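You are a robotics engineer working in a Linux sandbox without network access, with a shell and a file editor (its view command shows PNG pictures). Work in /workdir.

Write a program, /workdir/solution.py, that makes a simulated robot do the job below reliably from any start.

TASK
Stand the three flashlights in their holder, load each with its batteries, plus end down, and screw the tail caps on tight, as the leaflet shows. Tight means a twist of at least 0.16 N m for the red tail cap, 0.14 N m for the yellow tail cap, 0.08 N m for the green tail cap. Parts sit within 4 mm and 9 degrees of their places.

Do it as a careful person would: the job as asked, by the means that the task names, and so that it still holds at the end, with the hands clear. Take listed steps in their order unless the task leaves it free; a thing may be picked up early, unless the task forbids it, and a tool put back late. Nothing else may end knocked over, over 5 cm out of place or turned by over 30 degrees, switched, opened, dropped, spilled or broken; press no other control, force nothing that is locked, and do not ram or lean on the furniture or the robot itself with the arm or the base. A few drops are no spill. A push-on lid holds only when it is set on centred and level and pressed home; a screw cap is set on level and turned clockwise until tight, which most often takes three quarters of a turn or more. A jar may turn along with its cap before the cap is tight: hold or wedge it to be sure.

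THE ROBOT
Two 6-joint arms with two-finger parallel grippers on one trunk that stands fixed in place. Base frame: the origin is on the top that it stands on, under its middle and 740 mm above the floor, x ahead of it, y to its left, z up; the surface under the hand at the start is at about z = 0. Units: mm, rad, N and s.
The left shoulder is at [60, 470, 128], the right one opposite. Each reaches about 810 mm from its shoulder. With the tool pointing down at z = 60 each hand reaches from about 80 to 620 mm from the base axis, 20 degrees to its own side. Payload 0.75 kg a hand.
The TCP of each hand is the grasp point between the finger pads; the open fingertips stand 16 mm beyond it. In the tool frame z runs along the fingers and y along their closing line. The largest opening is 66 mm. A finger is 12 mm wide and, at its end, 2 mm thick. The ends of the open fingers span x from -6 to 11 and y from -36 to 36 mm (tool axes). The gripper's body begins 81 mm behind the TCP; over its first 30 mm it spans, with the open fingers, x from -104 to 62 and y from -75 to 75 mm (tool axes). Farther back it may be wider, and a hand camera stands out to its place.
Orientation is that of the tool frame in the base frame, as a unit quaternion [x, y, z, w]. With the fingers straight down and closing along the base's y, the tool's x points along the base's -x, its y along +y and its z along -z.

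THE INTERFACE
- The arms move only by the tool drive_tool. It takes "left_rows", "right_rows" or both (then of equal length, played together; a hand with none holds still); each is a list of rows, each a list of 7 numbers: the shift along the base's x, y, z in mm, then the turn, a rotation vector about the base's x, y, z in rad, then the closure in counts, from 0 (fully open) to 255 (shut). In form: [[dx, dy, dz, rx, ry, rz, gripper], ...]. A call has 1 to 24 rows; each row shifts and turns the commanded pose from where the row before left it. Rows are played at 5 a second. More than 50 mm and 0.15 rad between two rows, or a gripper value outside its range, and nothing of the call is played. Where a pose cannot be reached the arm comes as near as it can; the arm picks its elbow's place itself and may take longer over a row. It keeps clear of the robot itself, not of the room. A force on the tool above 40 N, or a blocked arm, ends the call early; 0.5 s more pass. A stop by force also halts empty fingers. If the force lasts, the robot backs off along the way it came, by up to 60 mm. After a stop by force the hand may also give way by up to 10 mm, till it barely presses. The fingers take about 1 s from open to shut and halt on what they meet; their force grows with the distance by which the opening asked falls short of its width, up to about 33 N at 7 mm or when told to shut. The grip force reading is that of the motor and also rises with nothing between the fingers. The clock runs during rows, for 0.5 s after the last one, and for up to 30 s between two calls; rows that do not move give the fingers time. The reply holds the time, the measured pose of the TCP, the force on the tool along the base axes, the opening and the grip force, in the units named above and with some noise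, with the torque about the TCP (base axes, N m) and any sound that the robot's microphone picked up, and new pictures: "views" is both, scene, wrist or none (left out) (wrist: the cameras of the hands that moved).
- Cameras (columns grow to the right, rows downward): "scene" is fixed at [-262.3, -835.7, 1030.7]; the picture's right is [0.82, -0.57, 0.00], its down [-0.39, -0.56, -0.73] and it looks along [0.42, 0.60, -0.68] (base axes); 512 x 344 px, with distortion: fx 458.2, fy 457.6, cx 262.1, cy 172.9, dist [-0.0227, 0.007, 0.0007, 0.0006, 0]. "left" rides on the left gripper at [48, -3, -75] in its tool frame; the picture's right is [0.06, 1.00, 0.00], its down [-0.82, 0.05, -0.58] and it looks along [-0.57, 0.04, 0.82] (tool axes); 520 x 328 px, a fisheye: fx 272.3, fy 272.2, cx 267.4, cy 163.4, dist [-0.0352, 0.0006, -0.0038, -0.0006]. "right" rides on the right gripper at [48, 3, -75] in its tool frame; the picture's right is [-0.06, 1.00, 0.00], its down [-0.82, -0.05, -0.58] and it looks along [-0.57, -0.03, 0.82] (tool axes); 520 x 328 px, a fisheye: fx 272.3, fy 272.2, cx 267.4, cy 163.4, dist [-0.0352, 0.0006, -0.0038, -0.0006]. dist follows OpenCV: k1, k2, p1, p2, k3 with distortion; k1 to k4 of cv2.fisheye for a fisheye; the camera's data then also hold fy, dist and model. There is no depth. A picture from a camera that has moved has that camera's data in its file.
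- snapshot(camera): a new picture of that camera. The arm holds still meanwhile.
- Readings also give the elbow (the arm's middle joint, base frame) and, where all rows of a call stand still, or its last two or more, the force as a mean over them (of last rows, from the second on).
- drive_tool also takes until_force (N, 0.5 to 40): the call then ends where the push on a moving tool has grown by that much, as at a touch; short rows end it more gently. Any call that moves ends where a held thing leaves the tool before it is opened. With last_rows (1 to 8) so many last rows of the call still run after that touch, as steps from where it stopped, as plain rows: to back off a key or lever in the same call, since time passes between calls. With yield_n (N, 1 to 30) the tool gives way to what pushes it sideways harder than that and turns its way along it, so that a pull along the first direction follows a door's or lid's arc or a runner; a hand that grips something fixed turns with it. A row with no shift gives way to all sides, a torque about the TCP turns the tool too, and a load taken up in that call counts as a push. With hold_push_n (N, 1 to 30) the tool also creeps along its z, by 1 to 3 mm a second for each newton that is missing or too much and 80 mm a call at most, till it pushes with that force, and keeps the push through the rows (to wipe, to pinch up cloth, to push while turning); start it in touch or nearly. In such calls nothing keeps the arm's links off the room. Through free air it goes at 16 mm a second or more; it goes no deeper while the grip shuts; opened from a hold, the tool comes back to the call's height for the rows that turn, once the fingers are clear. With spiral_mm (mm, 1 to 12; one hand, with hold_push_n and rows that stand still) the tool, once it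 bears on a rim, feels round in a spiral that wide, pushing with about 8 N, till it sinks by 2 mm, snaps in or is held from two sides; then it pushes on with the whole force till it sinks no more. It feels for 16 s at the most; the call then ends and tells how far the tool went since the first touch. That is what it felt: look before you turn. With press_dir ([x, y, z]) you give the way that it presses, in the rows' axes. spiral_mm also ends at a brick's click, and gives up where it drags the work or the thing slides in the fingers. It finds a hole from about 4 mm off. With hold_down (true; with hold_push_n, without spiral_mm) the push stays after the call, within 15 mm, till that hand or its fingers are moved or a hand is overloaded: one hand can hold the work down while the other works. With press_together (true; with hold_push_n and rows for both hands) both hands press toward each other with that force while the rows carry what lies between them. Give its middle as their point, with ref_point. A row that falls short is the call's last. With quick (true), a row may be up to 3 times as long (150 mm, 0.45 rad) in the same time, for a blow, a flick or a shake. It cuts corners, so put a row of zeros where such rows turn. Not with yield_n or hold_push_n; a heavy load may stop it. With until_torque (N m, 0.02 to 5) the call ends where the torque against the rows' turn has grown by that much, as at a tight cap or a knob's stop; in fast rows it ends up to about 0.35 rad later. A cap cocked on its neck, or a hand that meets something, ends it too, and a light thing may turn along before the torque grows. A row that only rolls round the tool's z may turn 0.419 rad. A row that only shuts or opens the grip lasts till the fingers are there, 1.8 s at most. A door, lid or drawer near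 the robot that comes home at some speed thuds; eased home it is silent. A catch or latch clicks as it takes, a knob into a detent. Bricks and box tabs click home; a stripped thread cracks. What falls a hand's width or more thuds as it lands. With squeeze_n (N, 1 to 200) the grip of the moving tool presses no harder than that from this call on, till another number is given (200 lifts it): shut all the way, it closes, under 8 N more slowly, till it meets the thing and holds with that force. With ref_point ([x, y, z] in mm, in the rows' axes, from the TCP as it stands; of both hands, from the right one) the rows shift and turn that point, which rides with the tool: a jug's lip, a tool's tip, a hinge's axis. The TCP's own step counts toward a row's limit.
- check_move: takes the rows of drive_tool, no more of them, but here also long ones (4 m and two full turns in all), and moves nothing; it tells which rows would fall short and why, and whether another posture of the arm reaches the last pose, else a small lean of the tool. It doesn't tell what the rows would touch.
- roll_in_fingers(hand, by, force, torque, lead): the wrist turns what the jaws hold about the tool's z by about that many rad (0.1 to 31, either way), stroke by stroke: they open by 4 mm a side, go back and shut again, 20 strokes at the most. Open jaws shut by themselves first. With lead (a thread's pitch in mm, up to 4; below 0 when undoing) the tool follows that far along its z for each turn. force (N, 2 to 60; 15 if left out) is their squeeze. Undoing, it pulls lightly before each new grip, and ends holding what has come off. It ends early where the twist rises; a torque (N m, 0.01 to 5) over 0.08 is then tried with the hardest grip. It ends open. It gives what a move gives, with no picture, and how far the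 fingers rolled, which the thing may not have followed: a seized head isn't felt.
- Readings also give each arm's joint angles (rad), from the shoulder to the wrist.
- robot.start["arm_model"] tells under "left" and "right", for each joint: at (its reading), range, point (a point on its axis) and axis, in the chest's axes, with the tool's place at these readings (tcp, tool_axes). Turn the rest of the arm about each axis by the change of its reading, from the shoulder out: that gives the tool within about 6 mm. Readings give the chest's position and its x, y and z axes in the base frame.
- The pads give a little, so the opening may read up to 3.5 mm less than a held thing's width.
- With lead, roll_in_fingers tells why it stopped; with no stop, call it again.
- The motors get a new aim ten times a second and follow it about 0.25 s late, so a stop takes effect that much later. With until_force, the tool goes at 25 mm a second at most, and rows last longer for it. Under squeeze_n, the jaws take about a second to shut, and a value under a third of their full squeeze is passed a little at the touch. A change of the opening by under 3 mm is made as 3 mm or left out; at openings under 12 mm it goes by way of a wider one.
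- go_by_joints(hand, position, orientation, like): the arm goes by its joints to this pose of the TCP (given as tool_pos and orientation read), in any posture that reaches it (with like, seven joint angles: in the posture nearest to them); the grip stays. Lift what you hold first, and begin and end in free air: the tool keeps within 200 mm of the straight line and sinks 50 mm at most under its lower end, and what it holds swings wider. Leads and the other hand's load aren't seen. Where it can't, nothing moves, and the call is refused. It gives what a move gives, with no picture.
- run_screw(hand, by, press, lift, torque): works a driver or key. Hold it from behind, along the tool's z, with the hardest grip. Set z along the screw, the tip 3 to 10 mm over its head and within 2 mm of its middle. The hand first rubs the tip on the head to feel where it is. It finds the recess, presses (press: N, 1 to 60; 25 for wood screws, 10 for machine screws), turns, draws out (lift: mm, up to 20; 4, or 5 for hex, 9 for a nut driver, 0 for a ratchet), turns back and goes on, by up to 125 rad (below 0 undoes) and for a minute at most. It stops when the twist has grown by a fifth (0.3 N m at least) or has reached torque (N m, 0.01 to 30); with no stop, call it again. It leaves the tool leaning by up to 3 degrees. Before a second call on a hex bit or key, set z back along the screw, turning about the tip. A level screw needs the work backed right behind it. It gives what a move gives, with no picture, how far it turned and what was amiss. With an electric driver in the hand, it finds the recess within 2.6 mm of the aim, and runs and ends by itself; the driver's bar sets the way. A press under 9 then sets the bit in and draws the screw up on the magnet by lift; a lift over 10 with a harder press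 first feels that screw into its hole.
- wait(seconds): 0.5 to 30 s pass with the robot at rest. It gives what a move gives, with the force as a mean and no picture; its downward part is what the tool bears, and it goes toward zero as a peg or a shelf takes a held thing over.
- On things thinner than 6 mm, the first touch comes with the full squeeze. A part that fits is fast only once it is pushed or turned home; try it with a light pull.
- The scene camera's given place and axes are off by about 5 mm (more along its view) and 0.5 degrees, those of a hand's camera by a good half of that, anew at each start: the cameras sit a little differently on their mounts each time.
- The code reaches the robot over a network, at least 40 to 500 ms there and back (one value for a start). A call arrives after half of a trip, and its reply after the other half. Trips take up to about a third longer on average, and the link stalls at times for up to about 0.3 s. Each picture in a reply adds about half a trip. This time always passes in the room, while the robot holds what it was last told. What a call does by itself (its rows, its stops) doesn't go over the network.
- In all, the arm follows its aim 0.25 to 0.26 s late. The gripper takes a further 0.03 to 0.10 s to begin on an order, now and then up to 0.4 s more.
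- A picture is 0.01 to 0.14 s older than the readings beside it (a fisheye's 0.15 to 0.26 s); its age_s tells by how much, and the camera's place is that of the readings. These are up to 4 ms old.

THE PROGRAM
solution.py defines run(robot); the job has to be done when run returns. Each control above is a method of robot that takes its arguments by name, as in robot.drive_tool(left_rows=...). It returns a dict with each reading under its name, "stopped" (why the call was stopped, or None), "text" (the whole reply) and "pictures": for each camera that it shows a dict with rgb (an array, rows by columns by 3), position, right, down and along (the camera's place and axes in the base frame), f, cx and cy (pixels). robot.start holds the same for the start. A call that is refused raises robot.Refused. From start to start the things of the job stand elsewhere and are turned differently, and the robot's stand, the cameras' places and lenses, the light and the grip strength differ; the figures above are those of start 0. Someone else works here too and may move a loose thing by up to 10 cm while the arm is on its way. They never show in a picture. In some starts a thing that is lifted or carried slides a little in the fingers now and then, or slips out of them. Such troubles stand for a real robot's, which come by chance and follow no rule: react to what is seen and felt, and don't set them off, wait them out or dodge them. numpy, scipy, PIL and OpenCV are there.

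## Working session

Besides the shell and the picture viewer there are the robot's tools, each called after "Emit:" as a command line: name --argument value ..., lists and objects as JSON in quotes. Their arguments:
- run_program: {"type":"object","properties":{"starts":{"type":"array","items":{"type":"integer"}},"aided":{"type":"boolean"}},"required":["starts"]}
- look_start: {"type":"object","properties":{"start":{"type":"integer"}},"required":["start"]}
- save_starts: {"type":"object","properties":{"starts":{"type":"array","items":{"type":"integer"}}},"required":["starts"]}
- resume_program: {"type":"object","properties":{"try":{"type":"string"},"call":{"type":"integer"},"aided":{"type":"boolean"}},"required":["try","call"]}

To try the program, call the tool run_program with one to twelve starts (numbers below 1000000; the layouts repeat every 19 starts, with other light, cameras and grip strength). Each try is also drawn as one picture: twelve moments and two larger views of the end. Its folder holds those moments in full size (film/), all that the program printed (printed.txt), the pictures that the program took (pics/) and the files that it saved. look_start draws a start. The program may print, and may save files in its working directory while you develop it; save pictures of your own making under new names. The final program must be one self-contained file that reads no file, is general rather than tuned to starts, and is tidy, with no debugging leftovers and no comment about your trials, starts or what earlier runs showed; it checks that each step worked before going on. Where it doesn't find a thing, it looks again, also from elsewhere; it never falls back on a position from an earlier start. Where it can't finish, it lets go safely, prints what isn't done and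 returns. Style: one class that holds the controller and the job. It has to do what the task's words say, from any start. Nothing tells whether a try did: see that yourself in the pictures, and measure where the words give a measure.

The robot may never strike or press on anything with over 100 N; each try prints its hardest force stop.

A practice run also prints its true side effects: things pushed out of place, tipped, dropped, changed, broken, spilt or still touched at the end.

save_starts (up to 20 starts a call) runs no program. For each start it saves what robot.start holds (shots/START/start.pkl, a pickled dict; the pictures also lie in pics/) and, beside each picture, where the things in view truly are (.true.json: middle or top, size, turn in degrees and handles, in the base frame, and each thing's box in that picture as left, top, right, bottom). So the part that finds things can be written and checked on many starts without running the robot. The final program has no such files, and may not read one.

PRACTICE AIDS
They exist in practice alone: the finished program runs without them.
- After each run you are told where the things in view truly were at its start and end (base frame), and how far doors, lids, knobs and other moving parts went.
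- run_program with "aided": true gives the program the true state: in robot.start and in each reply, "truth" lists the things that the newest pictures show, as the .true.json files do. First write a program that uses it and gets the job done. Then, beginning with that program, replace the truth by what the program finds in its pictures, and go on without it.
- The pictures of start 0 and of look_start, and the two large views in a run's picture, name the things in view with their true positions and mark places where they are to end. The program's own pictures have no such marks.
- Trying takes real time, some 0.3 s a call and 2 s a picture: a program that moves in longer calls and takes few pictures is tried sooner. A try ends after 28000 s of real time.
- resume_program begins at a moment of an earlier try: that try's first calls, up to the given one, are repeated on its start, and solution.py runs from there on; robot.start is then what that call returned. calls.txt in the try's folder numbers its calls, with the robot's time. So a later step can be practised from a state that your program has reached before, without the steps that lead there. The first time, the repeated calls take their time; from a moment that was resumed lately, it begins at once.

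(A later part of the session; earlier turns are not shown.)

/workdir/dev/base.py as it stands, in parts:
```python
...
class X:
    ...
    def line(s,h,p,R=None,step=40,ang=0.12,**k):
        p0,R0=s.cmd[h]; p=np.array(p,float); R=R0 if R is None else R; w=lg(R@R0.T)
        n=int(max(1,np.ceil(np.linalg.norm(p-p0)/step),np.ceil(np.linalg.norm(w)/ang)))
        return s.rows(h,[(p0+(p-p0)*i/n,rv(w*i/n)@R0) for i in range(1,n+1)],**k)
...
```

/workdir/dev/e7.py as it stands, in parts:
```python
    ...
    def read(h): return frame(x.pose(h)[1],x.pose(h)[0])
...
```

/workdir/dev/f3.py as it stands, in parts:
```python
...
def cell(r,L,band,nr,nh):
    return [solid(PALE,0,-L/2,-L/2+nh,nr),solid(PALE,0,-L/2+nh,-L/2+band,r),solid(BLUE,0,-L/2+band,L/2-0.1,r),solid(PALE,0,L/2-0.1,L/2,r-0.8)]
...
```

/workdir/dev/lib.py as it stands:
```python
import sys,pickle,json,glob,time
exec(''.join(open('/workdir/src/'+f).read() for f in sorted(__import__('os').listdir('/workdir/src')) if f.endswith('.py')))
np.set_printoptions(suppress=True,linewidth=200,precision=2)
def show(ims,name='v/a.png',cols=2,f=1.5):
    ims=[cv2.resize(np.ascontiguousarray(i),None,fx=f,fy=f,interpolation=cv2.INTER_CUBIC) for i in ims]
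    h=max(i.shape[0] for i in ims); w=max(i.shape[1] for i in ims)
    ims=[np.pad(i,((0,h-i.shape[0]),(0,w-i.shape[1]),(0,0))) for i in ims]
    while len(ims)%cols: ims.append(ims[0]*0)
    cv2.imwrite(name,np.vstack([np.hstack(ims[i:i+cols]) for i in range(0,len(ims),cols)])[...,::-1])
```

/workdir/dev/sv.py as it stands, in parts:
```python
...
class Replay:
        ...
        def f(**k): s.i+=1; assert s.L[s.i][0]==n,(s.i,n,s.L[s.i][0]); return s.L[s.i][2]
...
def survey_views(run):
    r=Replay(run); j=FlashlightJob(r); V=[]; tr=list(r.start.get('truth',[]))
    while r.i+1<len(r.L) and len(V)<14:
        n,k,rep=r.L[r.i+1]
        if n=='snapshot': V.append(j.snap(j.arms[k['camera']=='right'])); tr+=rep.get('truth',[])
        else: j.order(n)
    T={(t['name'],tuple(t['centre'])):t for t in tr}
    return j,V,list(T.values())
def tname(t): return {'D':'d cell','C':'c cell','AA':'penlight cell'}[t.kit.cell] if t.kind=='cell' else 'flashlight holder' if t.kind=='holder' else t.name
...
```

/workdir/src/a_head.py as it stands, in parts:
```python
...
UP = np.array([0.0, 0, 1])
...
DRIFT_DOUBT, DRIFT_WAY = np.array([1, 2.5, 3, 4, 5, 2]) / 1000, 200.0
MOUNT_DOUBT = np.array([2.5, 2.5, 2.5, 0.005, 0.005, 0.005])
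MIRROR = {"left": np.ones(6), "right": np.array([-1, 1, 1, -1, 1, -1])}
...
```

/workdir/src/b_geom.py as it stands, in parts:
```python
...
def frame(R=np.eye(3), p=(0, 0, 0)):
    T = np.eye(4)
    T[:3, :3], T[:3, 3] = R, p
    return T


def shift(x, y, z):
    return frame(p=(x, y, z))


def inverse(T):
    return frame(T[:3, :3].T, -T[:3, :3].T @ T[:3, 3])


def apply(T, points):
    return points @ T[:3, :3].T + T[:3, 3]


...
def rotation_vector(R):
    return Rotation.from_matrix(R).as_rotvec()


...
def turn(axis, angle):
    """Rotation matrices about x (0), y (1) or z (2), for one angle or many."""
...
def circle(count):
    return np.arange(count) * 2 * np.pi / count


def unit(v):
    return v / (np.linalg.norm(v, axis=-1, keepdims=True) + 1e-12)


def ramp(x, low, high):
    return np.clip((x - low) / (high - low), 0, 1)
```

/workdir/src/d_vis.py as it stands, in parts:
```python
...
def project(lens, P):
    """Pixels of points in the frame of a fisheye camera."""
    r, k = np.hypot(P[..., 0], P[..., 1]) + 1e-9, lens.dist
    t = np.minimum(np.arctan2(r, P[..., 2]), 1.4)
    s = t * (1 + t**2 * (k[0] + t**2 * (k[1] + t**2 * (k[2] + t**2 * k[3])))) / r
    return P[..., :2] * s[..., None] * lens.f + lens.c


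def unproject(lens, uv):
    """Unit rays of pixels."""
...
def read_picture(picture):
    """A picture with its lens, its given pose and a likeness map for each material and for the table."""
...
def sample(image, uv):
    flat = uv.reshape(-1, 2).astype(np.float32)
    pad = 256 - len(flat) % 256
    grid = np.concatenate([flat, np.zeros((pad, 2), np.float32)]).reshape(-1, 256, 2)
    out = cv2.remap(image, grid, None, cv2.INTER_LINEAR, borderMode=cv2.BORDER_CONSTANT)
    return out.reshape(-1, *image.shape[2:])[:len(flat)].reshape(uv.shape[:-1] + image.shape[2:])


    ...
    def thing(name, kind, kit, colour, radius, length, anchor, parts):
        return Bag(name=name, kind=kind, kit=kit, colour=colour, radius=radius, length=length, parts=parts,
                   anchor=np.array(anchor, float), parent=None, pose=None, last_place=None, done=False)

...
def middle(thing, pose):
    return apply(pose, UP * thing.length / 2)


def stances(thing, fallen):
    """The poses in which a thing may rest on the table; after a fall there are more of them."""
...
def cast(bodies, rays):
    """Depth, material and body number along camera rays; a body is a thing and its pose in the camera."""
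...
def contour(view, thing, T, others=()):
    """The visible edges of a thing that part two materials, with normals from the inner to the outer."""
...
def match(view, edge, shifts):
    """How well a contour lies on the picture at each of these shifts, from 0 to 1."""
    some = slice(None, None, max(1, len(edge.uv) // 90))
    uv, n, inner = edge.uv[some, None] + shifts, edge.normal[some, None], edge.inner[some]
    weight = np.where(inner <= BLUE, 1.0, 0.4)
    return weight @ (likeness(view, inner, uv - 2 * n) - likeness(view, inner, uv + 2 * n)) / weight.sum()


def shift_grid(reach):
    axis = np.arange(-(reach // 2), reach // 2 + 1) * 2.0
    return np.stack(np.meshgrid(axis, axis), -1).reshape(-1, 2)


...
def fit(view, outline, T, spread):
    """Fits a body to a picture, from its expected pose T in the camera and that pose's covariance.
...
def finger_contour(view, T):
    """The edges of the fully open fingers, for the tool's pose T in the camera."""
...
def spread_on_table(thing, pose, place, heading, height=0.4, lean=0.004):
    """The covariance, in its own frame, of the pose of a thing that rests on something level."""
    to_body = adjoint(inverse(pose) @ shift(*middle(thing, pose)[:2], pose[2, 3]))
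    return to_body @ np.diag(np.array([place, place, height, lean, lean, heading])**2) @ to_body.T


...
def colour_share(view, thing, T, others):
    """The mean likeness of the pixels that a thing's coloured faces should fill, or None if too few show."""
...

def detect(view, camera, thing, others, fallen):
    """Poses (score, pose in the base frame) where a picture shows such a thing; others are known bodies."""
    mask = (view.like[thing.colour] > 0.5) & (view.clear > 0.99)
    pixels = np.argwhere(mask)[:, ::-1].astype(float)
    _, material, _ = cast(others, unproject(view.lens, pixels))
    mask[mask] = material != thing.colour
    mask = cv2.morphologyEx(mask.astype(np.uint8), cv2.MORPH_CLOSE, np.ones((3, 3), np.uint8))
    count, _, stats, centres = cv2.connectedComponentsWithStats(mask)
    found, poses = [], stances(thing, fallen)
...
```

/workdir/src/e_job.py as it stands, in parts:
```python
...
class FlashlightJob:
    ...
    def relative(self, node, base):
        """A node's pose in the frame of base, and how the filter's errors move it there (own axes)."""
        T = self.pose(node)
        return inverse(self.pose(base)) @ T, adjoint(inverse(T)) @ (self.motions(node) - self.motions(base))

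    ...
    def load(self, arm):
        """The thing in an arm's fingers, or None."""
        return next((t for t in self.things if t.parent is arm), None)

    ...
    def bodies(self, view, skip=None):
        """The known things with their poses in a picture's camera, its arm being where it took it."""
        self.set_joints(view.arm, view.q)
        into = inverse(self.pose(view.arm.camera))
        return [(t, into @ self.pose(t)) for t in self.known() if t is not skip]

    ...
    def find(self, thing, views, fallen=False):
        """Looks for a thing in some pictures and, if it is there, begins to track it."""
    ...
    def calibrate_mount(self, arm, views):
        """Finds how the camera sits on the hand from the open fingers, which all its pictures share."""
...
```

```bash
cd /workdir && (python dev/sv.py 013_start{21,22,25,27} > /tmp/a.txt &  python dev/sv.py 013_start{29,32,34,36} > /tmp/b.txt; wait); cat /tmp/a.txt /tmp/b.txt
```

```text
013_start21 [array([ 0.4 , -1.27, -0.2 ]), array([ 0.27, -1.54,  0.21])]
  err [ 3  2  4  4 14  3  3 11 11 10  2  4 10  4] res [ 5.   4.4  5.8  4.6 13.3  3.   4.8  6.7  6.9  5.8  2.5  8.  10.1  4.1] yaw [   0   -1    1 -180    1  180  179  179   -3 -180    0]
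   [array([ -3.,   3.,   6.,  31.,  15., -65.]), array([  6.,   2.,   3., -27.,  20., -36.])] 36
013_start22 [array([ 1.26, -1.39,  0.33]), array([-2.95,  2.79, -0.56])]
  MISSING AA cell 2
  err [ 4  5  2 14 13  2  6 11 10 11  2  2 11] res [6.2 5.8 5.8 9.6 9.1 7.  5.9 7.9 7.6 8.  6.2 5.2 7. ] yaw [   0    0  180 -177   -1 -180  180 -180    2  180]
   [array([  4.,  -0.,  -1., -12.,  11., -13.]), array([ -1.,  -4.,   5., -25.,  30., -28.])] 37
013_start25 [array([-1.52, -3.68, -4.79]), array([-2.9 , -0.6 ,  2.03])]
  MISSING D cell 2
  err [  3   4   3  17   4   4  14 446  15   4   4 600  11] res [ 14.3  16.    7.   20.5  12.8  17.7  15.7 458.2  16.1   5.7  10.7 587.6  16.1] yaw [   0    0  180    1  180   -8 -177    0   -2 -180]
   [array([ 28.,  -2.,   6., -38.,   5.,  -6.]), array([-22.,   7.,  -6.,  60.,  -0., -42.])] 43
013_start27 [array([1.47, 0.51, 0.59]), array([ 2.13,  0.33, -5.56])]
  MISSING AA cell 2
  err [ 5  7  4 17 16  2  8 16  5  5  5  7  0] res [ 3.6  1.9  4.4 12.2 11.8  5.1  2.4  9.1  3.6  3.4  3.1  3.   4.3] yaw [   0    0 -179 -180    1  180    0   -1    1    1]
   [array([ 43.,  -2.,   8., -51.,  31.,  16.]), array([ -4.,  -1.,   3.,  38., -33.,   9.])] 38
013_start29 [array([-0.61, -0.15,  2.78]), array([ 0.11,  0.16, -4.76])]
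  MISSING AA cell 1
  MISSING AA cell 2
  err [9 8 8 8 8 9 8 8 8 6 8 8] res [ 3.4  1.3  1.9  2.1 13.6  3.2  2.2  2.3  2.  10.4  2.2  2.2] yaw [  1   0  -1 180   1  -1   0 179   1]
   [array([  5.,  -0.,   3.,   9.,  57., -21.]), array([-12.,  -2.,   4.,  23.,  35.,  13.])] 39
013_start32 [array([ 0.39, -0.22,  1.31]), array([-1.65,  4.74, -2.46])]
  err [ 3  4  3 19 17  1  3  6  5  9  6  3 17  3] res [ 5.   3.6  4.5 12.8  9.3  3.7  1.7  3.1  2.5 11.   5.8  3.5  8.   5.5] yaw [  -1   -1  178  179   -1    0   -1 -180    1  179    0]
   [array([-18.,  -0.,   3.,  13., -39.,  -5.]), array([-24.,   3.,  -1.,  19.,  40.,  16.])] 37
013_start34 [array([ 0.39, -3.17,  2.03]), array([ 2.27,  4.09, -6.34])]
  err [ 2  3  2  1 14  1  3  5  4  2  1  3 11 12] res [3.4 1.4 2.8 5.3 9.  5.  0.4 2.6 1.1 0.9 6.8 1.  5.4 6.4] yaw [  0   0  -1 180  -2   0   0   0   0 180 180]
   [array([ -4.,  -1.,   5.,  28.,  12., -12.]), array([ 14.,   4.,  -4., -39.,   2.,   5.])] 36
013_start36 [array([2.36, 2.3 , 1.25]), array([ 2.27,  3.43, -0.28])]
  err [ 5  6  4 11 11  3  6  8  8  8  5  6  3  4] res [ 5.6  4.3  3.9  9.3 10.   4.5  5.3  8.2  8.1  8.5  6.4  5.2  5.2  5.4] yaw [  0  -1 179 179   0 180 179 176   0   0  -1]
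   [array([-11.,   4.,   0.,  34.,  19.,  -9.]), array([-8.,  2., -4., -3., 38.,  3.])] 45
```

View /workdir/v/sv_013_start19.png

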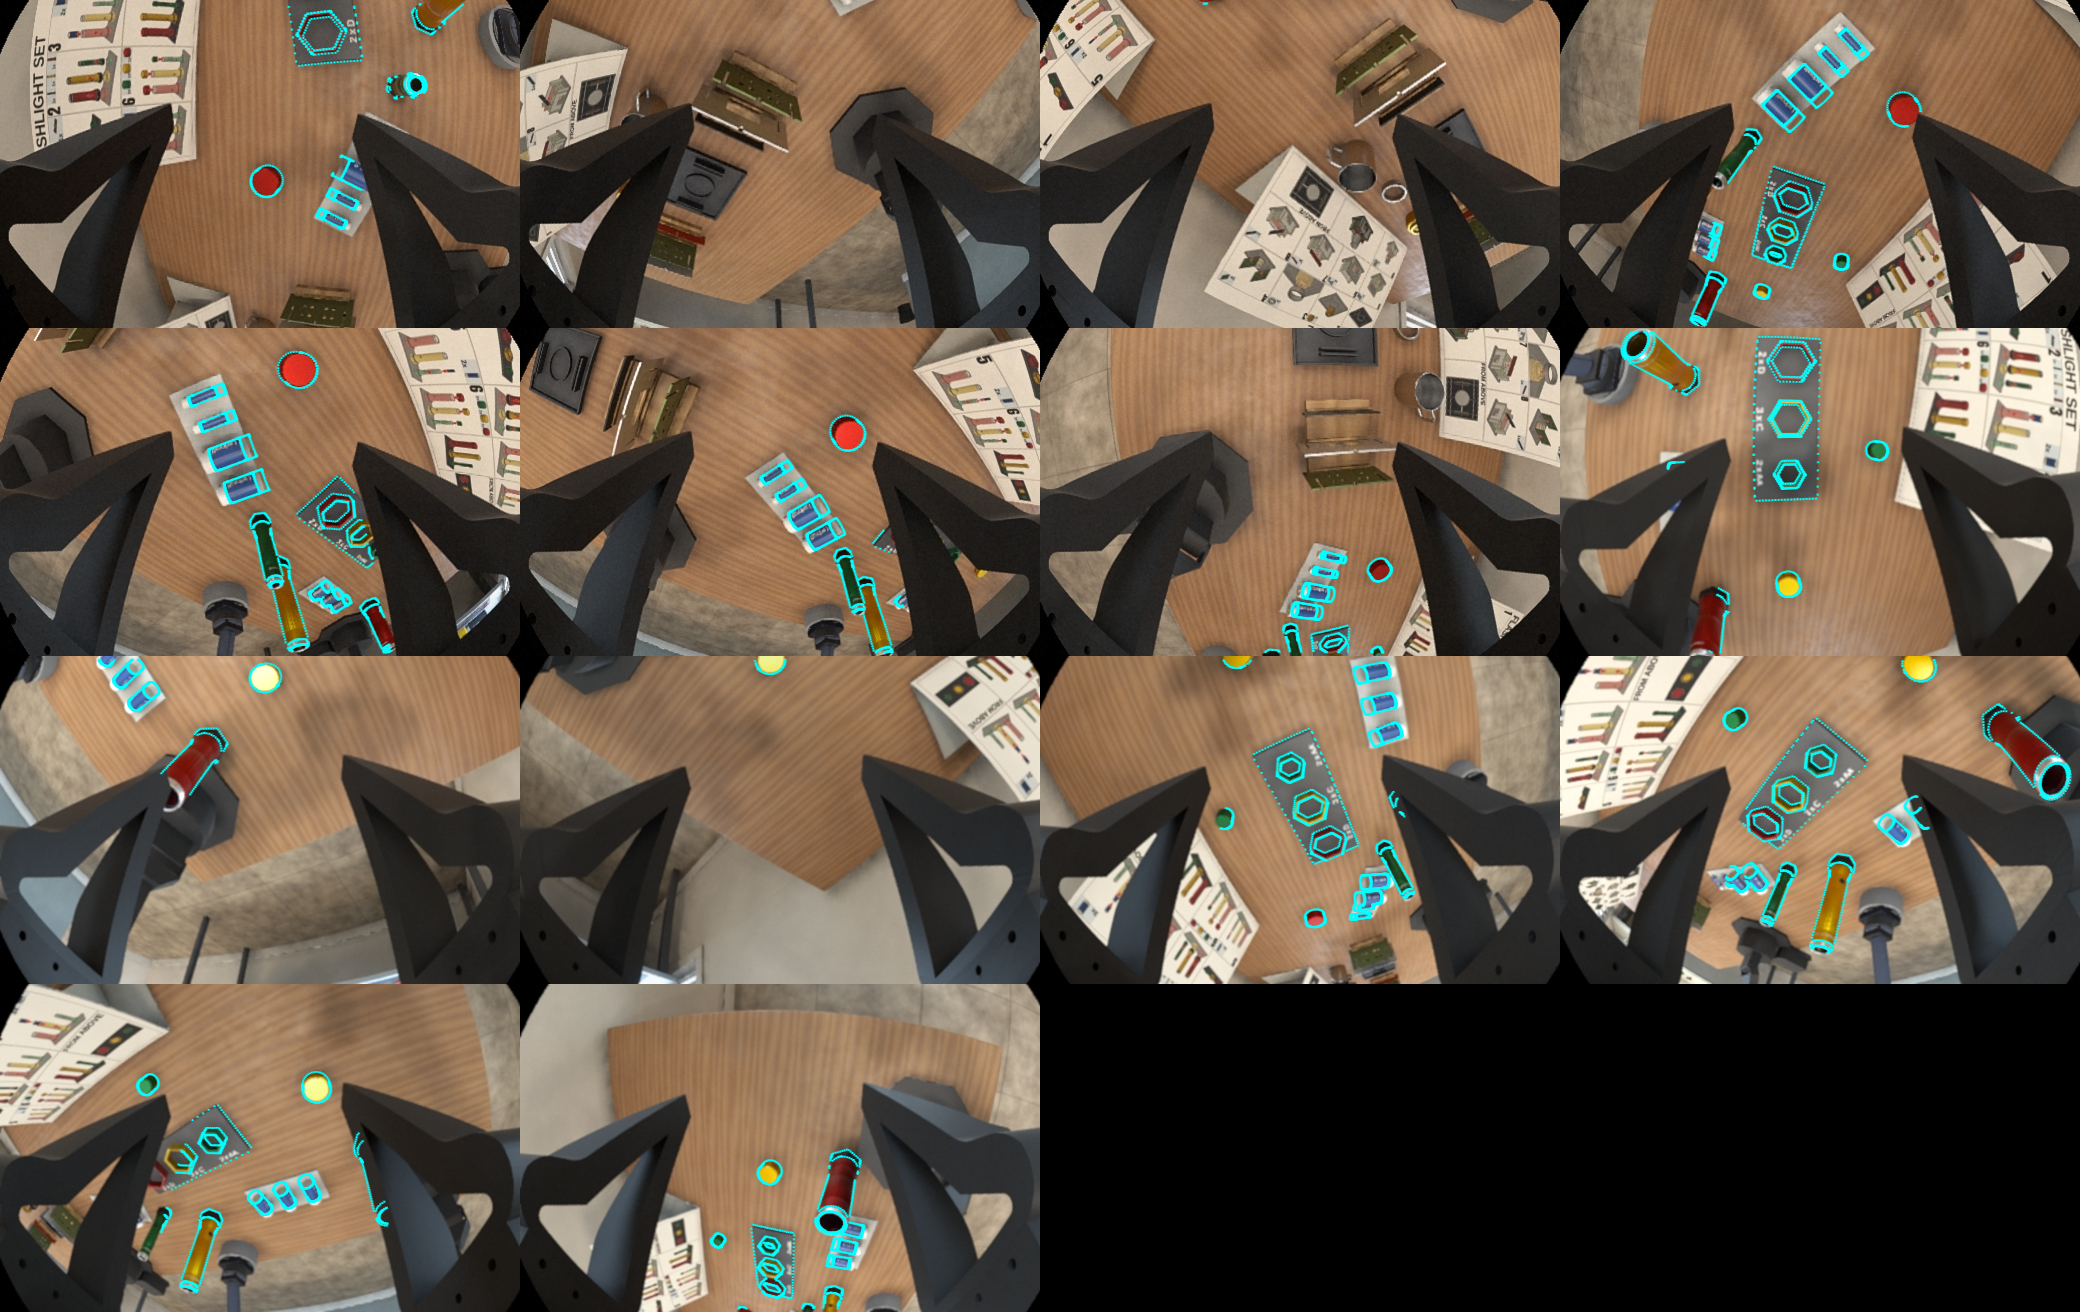

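```bash
cd /workdir && cat > dev/t2.py <<'E'
from sv import *
ims=[]
for run in ['013_start%d'%n for n in (19,20,21,22,25,27,29,32,34,36)]:
    j,V,T=survey_views(run)
    for names in (('penlight cell','d cell'),('c cell',)):
        c=np.mean([t['centre'] for t in T if t['name'] in names],0); L=[]
        for v in V:
            P=apply(inverse(v.pose),c); uv=project(v.lens,P)
            if P[2]>0 and 50<uv[0]<470 and 35<uv[1]<293: L.append((-sample(v.clear,uv+shift_grid(30)).mean()**3/np.linalg.norm(P),len(L),v,uv))
        for _,_,v,uv in sorted(L)[:2]: ims.append(cv2.getRectSubPix(v.picture['rgb'],(120,120),tuple(uv.round())))
show(ims,'v/a.png',8,2)
E
python dev/t2.py
```

```text
(no output)
```

View /workdir/v/a.png

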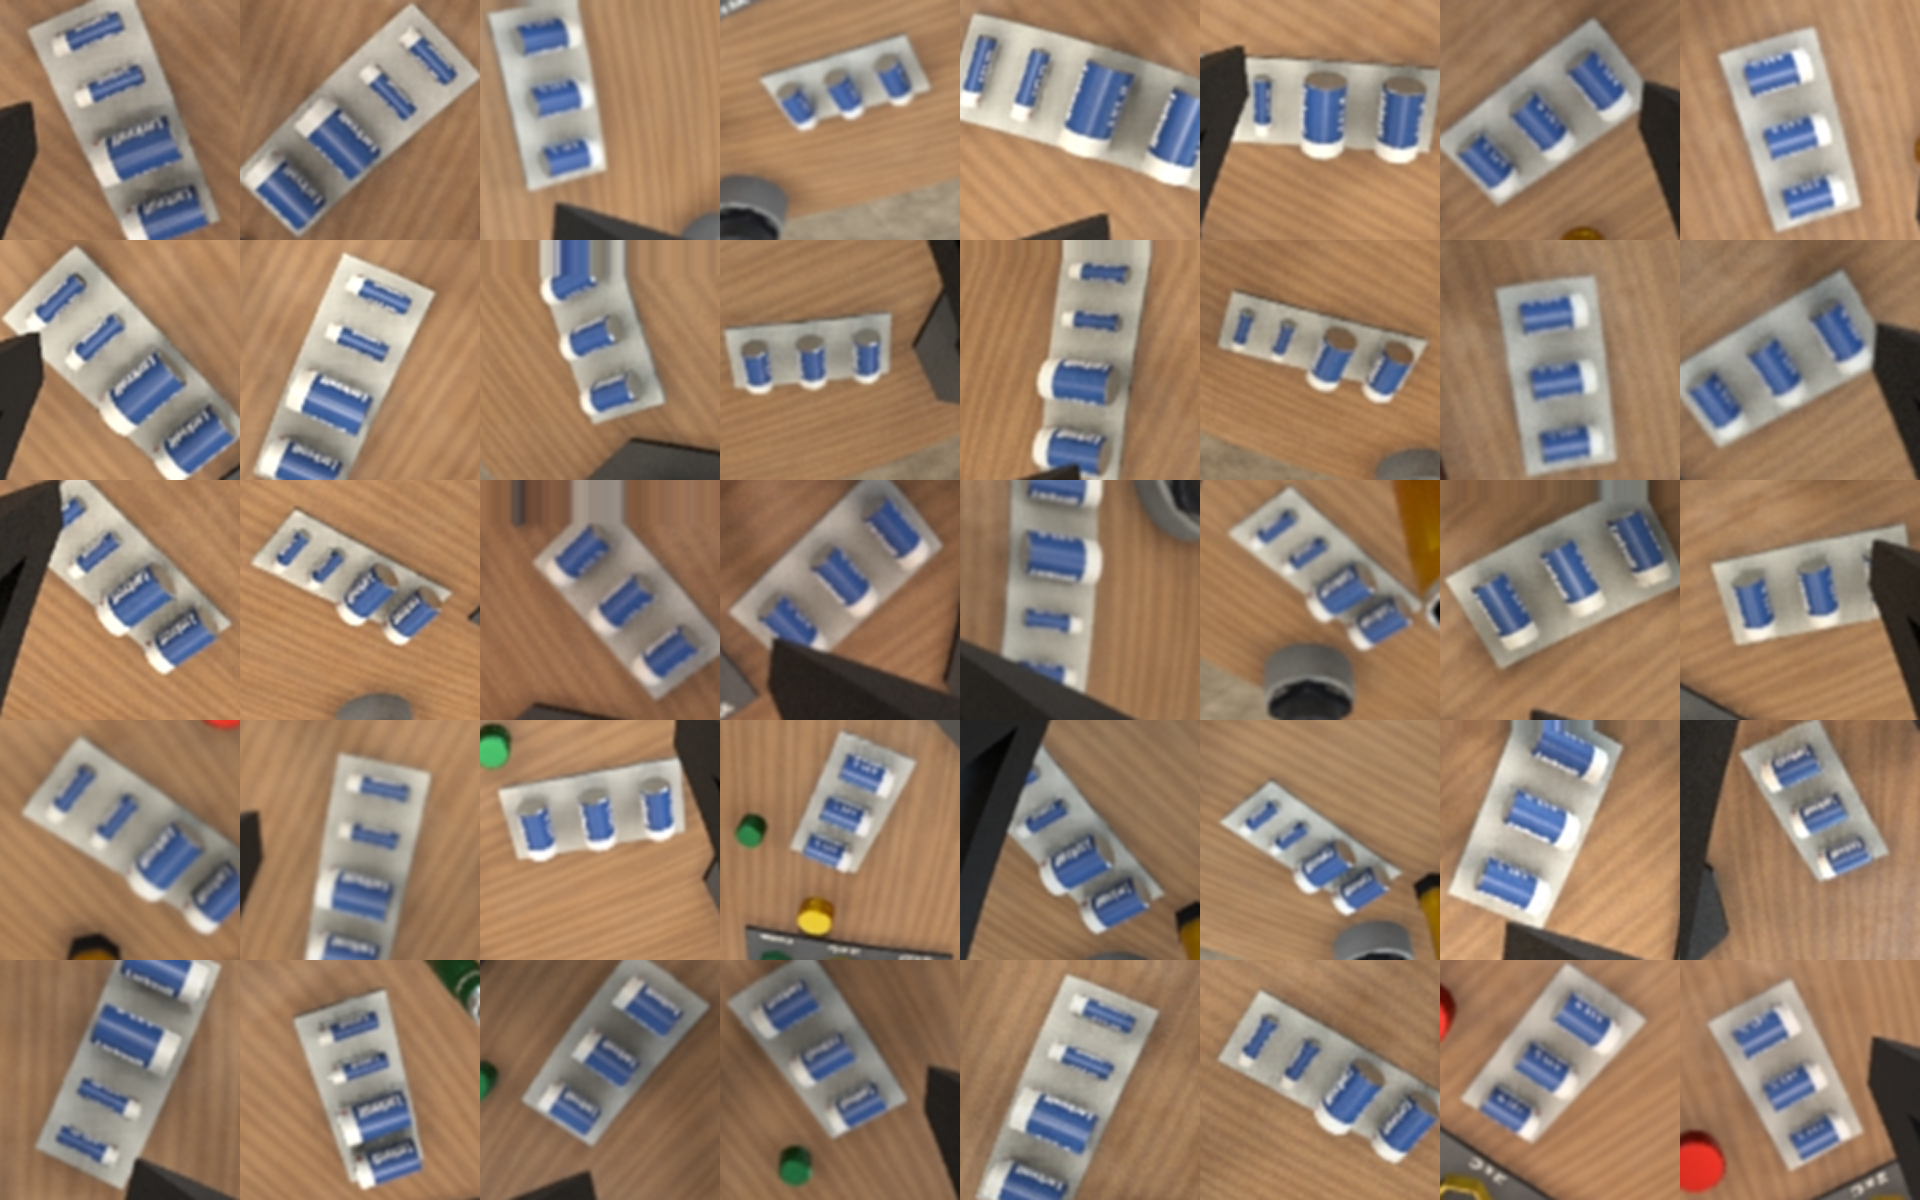

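```bash
cd /workdir && cat > dev/t3.py <<'E'
from sv import *
ims=[]
for run in ['013_start%d'%n for n in (19,20,21,22,25,27,29,32,34,36)]:
    j,V,T=survey_views(run)
    for arm in j.arms:
        mine=[v for v in V if v.arm is arm]
        view=read_picture(dict(mine[0].picture,rgb=np.percentile([v.rgb for v in mine],65,axis=0)))
        view.clear=np.pad(np.ones(np.array(view.wood.shape)-6,np.float32),3)
        T,H=j.relative(arm,arm.camera); S=H@j.cov@H.T+np.eye(6)*1e-8
        r=fit(view,lambda p:finger_contour(view,p),T,S)
        d=inverse(arm.camera.pose)@inverse(r.pose)
        print(run,arm.hand,round(r.support,2),round(r.surprise,1),d[:3,3],rotation_vector(d[:3,:3])*1e3, np.sqrt(np.diag(np.linalg.inv(r.info+np.linalg.inv(S))))*[1,1,1,1e3,1e3,1e3])
        if run[-2:] in('19','34'):
            im=cv2.resize(view.rgb.astype(np.uint8),None,fx=2,fy=2,interpolation=cv2.INTER_CUBIC)
            for u,b in zip(finger_contour(view,r.pose).uv,r.borne): cv2.circle(im,tuple(np.round(((u+0.5)*2-0.5)*16).astype(int)),20,(0,255,0) if b else (255,0,255),-1,cv2.LINE_AA,4)
            ims.append(im)
show(ims,'v/a.png',2,1)
E
python dev/t3.py
```

```text
013_start19 left 0.97 10.5 [ 1.09 -1.44  7.23] [-3.37  2.18 -4.81] [0.05 0.04 0.11 1.64 1.94 1.52]
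013_start19 right 0.92 9.7 [6.95 2.2  1.14] [ 3.22 -2.54 -2.93] [0.06 0.05 0.14 1.91 2.38 2.07]
013_start20 left 0.97 5.5 [-2.2  -1.34  3.61] [5.52 5.25 0.47] [0.06 0.05 0.12 1.84 2.3  1.93]
013_start20 right 0.99 1.1 [ 1.42 -0.73 -1.95] [ 0.09 -1.32  1.03] [0.06 0.05 0.13 1.81 2.26 1.91]
013_start21 left 0.99 2.1 [ 0.2  -1.14 -0.18] [ 3.65  4.77 -3.21] [0.06 0.05 0.12 1.73 2.13 1.75]
013_start21 right 0.97 2.3 [ 0.38 -1.33  0.24] [ 5.6  -2.51  3.37] [0.05 0.05 0.12 1.75 2.12 1.71]
013_start22 left 0.99 3.2 [ 0.99 -1.35  0.35] [ 2.01  6.78 -4.31] [0.06 0.05 0.12 1.71 2.1  1.74]
013_start22 right 0.99 6.3 [-2.97  3.24 -0.57] [ 7.02 -1.7   5.17] [0.05 0.05 0.12 1.69 2.12 1.6 ]
013_start25 left 1.0 8.1 [-1.83 -3.77 -4.9 ] [ 0.02  5.74 -2.13] [0.06 0.05 0.13 1.79 2.25 1.87]
013_start25 right 0.96 3.3 [-2.85 -0.52  2.1 ] [ 3.   -2.75  3.95] [0.05 0.05 0.11 1.72 2.09 1.7 ]
013_start27 left 0.99 4.4 [1.13 0.73 0.61] [ 4.15  8.54 -3.44] [0.05 0.05 0.12 1.7  2.12 1.65]
013_start27 right 1.0 7.4 [ 2.15  0.71 -5.71] [ 5.67  0.67 -1.08] [0.06 0.05 0.13 1.74 2.17 1.77]
013_start29 left 0.99 3.1 [-0.82 -0.13  2.88] [ 1.05  4.94 -3.93] [0.06 0.05 0.12 1.75 2.18 1.75]
013_start29 right 0.97 4.2 [ 0.14  0.33 -4.9 ] [ 2.05 -0.9   2.13] [0.06 0.05 0.13 1.85 2.33 2.04]
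013_start32 left 0.99 4.1 [0.08 0.01 1.37] [ 5.34  7.46 -3.39] [0.05 0.04 0.11 1.65 2.02 1.5 ]
013_start32 right 0.75 8.1 [-1.46  5.09 -2.56] [ 2.56 -3.79 -6.59] [0.08 0.07 0.17 2.21 2.57 2.85]
013_start34 left 0.97 4.4 [ 0.15 -3.19  2.12] [2.74 5.62 3.3 ] [0.05 0.05 0.11 1.72 2.08 1.64]
013_start34 right 1.0 11.1 [ 2.35  4.42 -6.56] [ 1.87 -0.72  0.27] [0.06 0.05 0.13 1.7  2.17 1.73]
013_start36 left 1.0 4.5 [2.22 2.68 1.31] [6.29 4.22 0.16] [0.06 0.05 0.13 1.72 2.11 1.83]
013_start36 right 0.99 3.8 [ 2.45  3.46 -0.34] [-2.13 -2.49 -3.45] [0.06 0.05 0.13 1.76 2.18 1.85]
```

View /workdir/v/a.png

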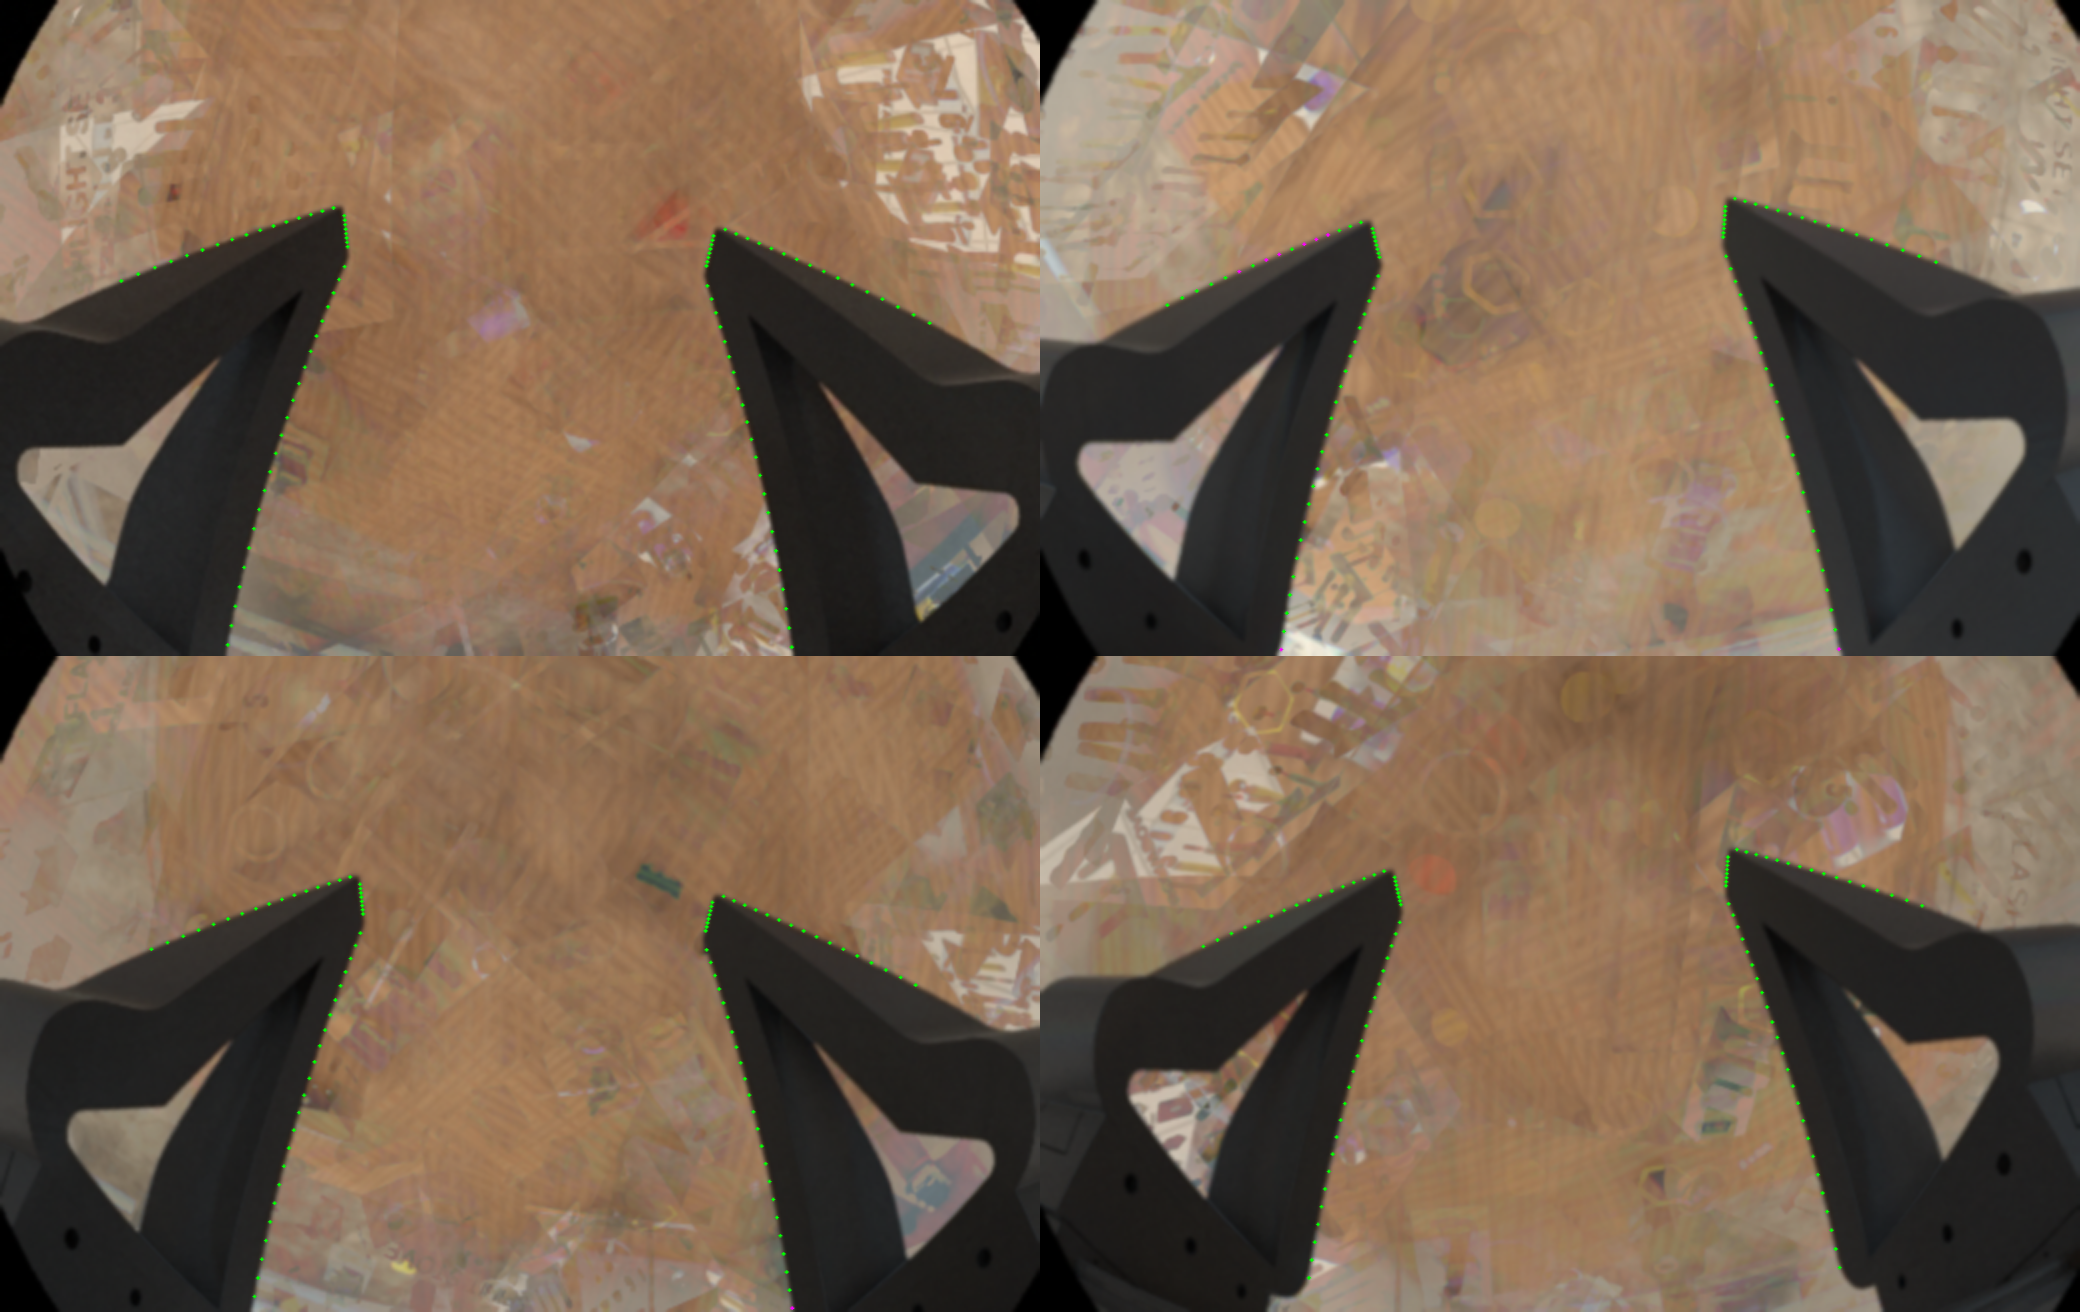

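```bash
cd /workdir && python - <<'E'
s=open('src/a_head.py').read()
s=s.replace("[2.5, 2.5, 2.5, 0.005","[3, 3, 3, 0.005")
open('src/a_head.py','w').write(s)
s=open('src/d_vis.py').read()
i=s.index('def detect(')
s=s[:i]+'''def end_for_end(cell):
    """The motion that swaps a cell's ends and leaves its blue part where it is."""
    return frame(turn(0, np.pi), UP * (cell.kit.band + cell.length))


def plus_sign(view, cell, T, up):
    """How much whiter a picture is on a cell's plus band than beyond its other end: a log of the ratio."""
    facing = unit((unit(inverse(T)[:3, 3]) + 0.6 * up) * [1, 1, 0]) * cell.radius
    z = np.linspace(2.5, 9, 6)
    uv = project(view.lens, apply(T, facing + UP * np.array([cell.kit.band - z, cell.length + z])[..., None]))
    if sample(view.clear, uv).min() < 0.99:
        return 0.0
    plus, minus = sample(view.rgb, uv).min(-1).mean(1) + 1
    return np.log(plus / minus)


def detect(view, camera, thing, others, fallen):
    """Poses (score, pose in the base frame) where a picture shows such a thing; others are known bodies."""
    mask = (view.like[thing.colour] > 0.5) & (view.clear > 0.99)
    pixels = np.argwhere(mask)[:, ::-1].astype(float)
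    _, material, _ = cast(others, unproject(view.lens, pixels))
    mask[mask] = material != thing.colour
    mask = cv2.morphologyEx(mask.astype(np.uint8), cv2.MORPH_CLOSE, np.ones((3, 3), np.uint8))
    count, _, stats, centres = cv2.connectedComponentsWithStats(mask)
    found, poses, into = [], stances(thing, fallen), inverse(camera)

    def under(pixel, pose):
        """The pose moved over the table so that the thing's anchor is seen at that pixel."""
        ray, anchor = camera[:3, :3] @ unproject(view.lens, pixel), apply(pose, thing.anchor)
        return shift(*(camera[:3, 3] + ray * (anchor[2] - camera[2, 3]) / min(ray[2], -0.05) - anchor)) @ pose

    for blob in range(1, count):
        anchor = apply(under(centres[blob], poses[0]), thing.anchor)
        scale = view.lens.f[0] / np.linalg.norm(anchor - camera[:3, 3])
        area = 900 if thing.kind == "holder" else 2 * thing.radius * thing.length * (0.5 if thing.kind == "light" else 0.75)
        if not 0.25 < stats[blob, 4] / (area * scale**2) < 5 or stats[blob, 4] < 25 or scale < 0.38:
            continue
        shifts, tries = shift_grid(min(4 + 0.3 * stats[blob, 2:4].max(), 30)), []
        for pose in poses:
            edge = contour(view, thing, into @ under(centres[blob], pose))
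            if len(edge.uv) >= 20:
                score = match(view, edge, shifts)
                tries.append((score.max(), under(centres[blob] + shifts[np.argmax(score)], pose)))
        for score, pose in sorted(tries, key=lambda t: -t[0])[:2]:
            if thing.kind == "cell" and abs(pose[2, 2]) < 0.5 and plus_sign(view, thing, into @ pose, pose[2, :3]) < 0:
                pose = pose @ end_for_end(thing)
            result = score > 0.2 and fit(view, lambda T: contour(view, thing, T, others), into @ pose,
                                         spread_on_table(thing, pose, 2 / scale, 0.15, 4, 0.025))
            if result and result.edge.share > 0.7:
                share = colour_share(view, thing, result.pose, others) or 0
                score = result.support * ramp(share, 0.2, 0.8)
                DBG.append((thing.name,camera@result.pose,result.support,share,scale,plus_sign(view, thing, result.pose, pose[2, :3]) if thing.kind=="cell" else 0))
                if score > 0.55:
                    found.append((score + 0.05 * min(scale, 1), camera @ result.pose))
    return found
DBG=[]
'''
open('src/d_vis.py','w').write(s)
E
cat > dev/t4.py <<'E'
from sv import *
out=[]
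for run in ['013_start%s'%n for n in sys.argv[2:]]:
    j,V,T=survey_views(run)
    for a in j.arms: j.calibrate_mount(a,V)
    seen=set()
    for t in sorted(j.things,key=lambda t:['holder','light','cap','cell'].index(t.kind)):
        DBG.clear()
        if t.kind!='cell': j.find(t,V)
        elif t.kit.cell not in seen:
            seen.add(t.kit.cell)
            for v in V: o=j.bodies(v); detect(v,j.pose(v.arm.camera),t,o,False)
        for n,P,sup,sh,sc,ps in DBG:
            c=middle(t,P); g=min((x for x in T if x['name']==tname(t)),key=lambda x:np.linalg.norm(c-x['centre']))
            flip=abs((np.degrees(np.arctan2(P[1,2],P[0,2]))-g['yaw']-90+180)%360-180)
            out.append((tname(t),np.linalg.norm(c-g['centre']),sup,sh,sc,ps,flip,c))
pickle.dump(out,open(sys.argv[1],'wb'))
E
(python dev/t4.py /tmp/a.pkl 19 20 21 22 25 & python dev/t4.py /tmp/b.pkl 27 29 32 34 36; wait)
cat > dev/t5.py <<'E'
from lib import *
O=pickle.load(open('/tmp/a.pkl','rb'))+pickle.load(open('/tmp/b.pkl','rb'))
names=sorted({o[0] for o in O}); ims=[]
for n in names:
    im=np.full((330,330,3),255,np.uint8); cv2.putText(im,n,(5,15),0,0.5,(0,0,0))
    for k in range(11): cv2.line(im,(15+30*k,20),(15+30*k,320),(225,225,225)); cv2.line(im,(15,320-30*k),(315,320-30*k),(225,225,225))
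    for o in O:
        if o[0]==n:
            good=o[1]<(17 if 'cell' in n else 45)
            cv2.circle(im,(int(15+300*o[2]),int(320-300*o[3])),2,(255,0,0) if not good else (0,0,255) if 'cell' in n and o[6]>30 else (0,170,0),-1)
    ims.append(im)
    if 'cell' in n:
        g=[o for o in O if o[0]==n and o[1]<17 and o[2]>0.4]
        print(n,'ok',np.percentile([o[5] for o in g if o[6]<30],[1,10,50,90]),'flipped',np.round([o[5] for o in g if o[6]>150],2))
show(ims,'v/a.png',5,1.2)
E
python dev/t5.py
```

```text
c cell ok [0.   0.31 0.54 0.69] flipped [-0.13  0.    0.    0.18  0.    0.21 -0.52 -0.38  0.    0.  ]
d cell ok [0.12 0.51 0.79 0.98] flipped [ 0.    0.    0.   -0.97  0.   -0.46  0.  ]
penlight cell ok [0.   0.18 0.33 0.52] flipped [-0.05 -0.55 -0.22  0.   -0.31 -0.1  -0.24 -0.36 -0.08 -0.08  0.  ]
```

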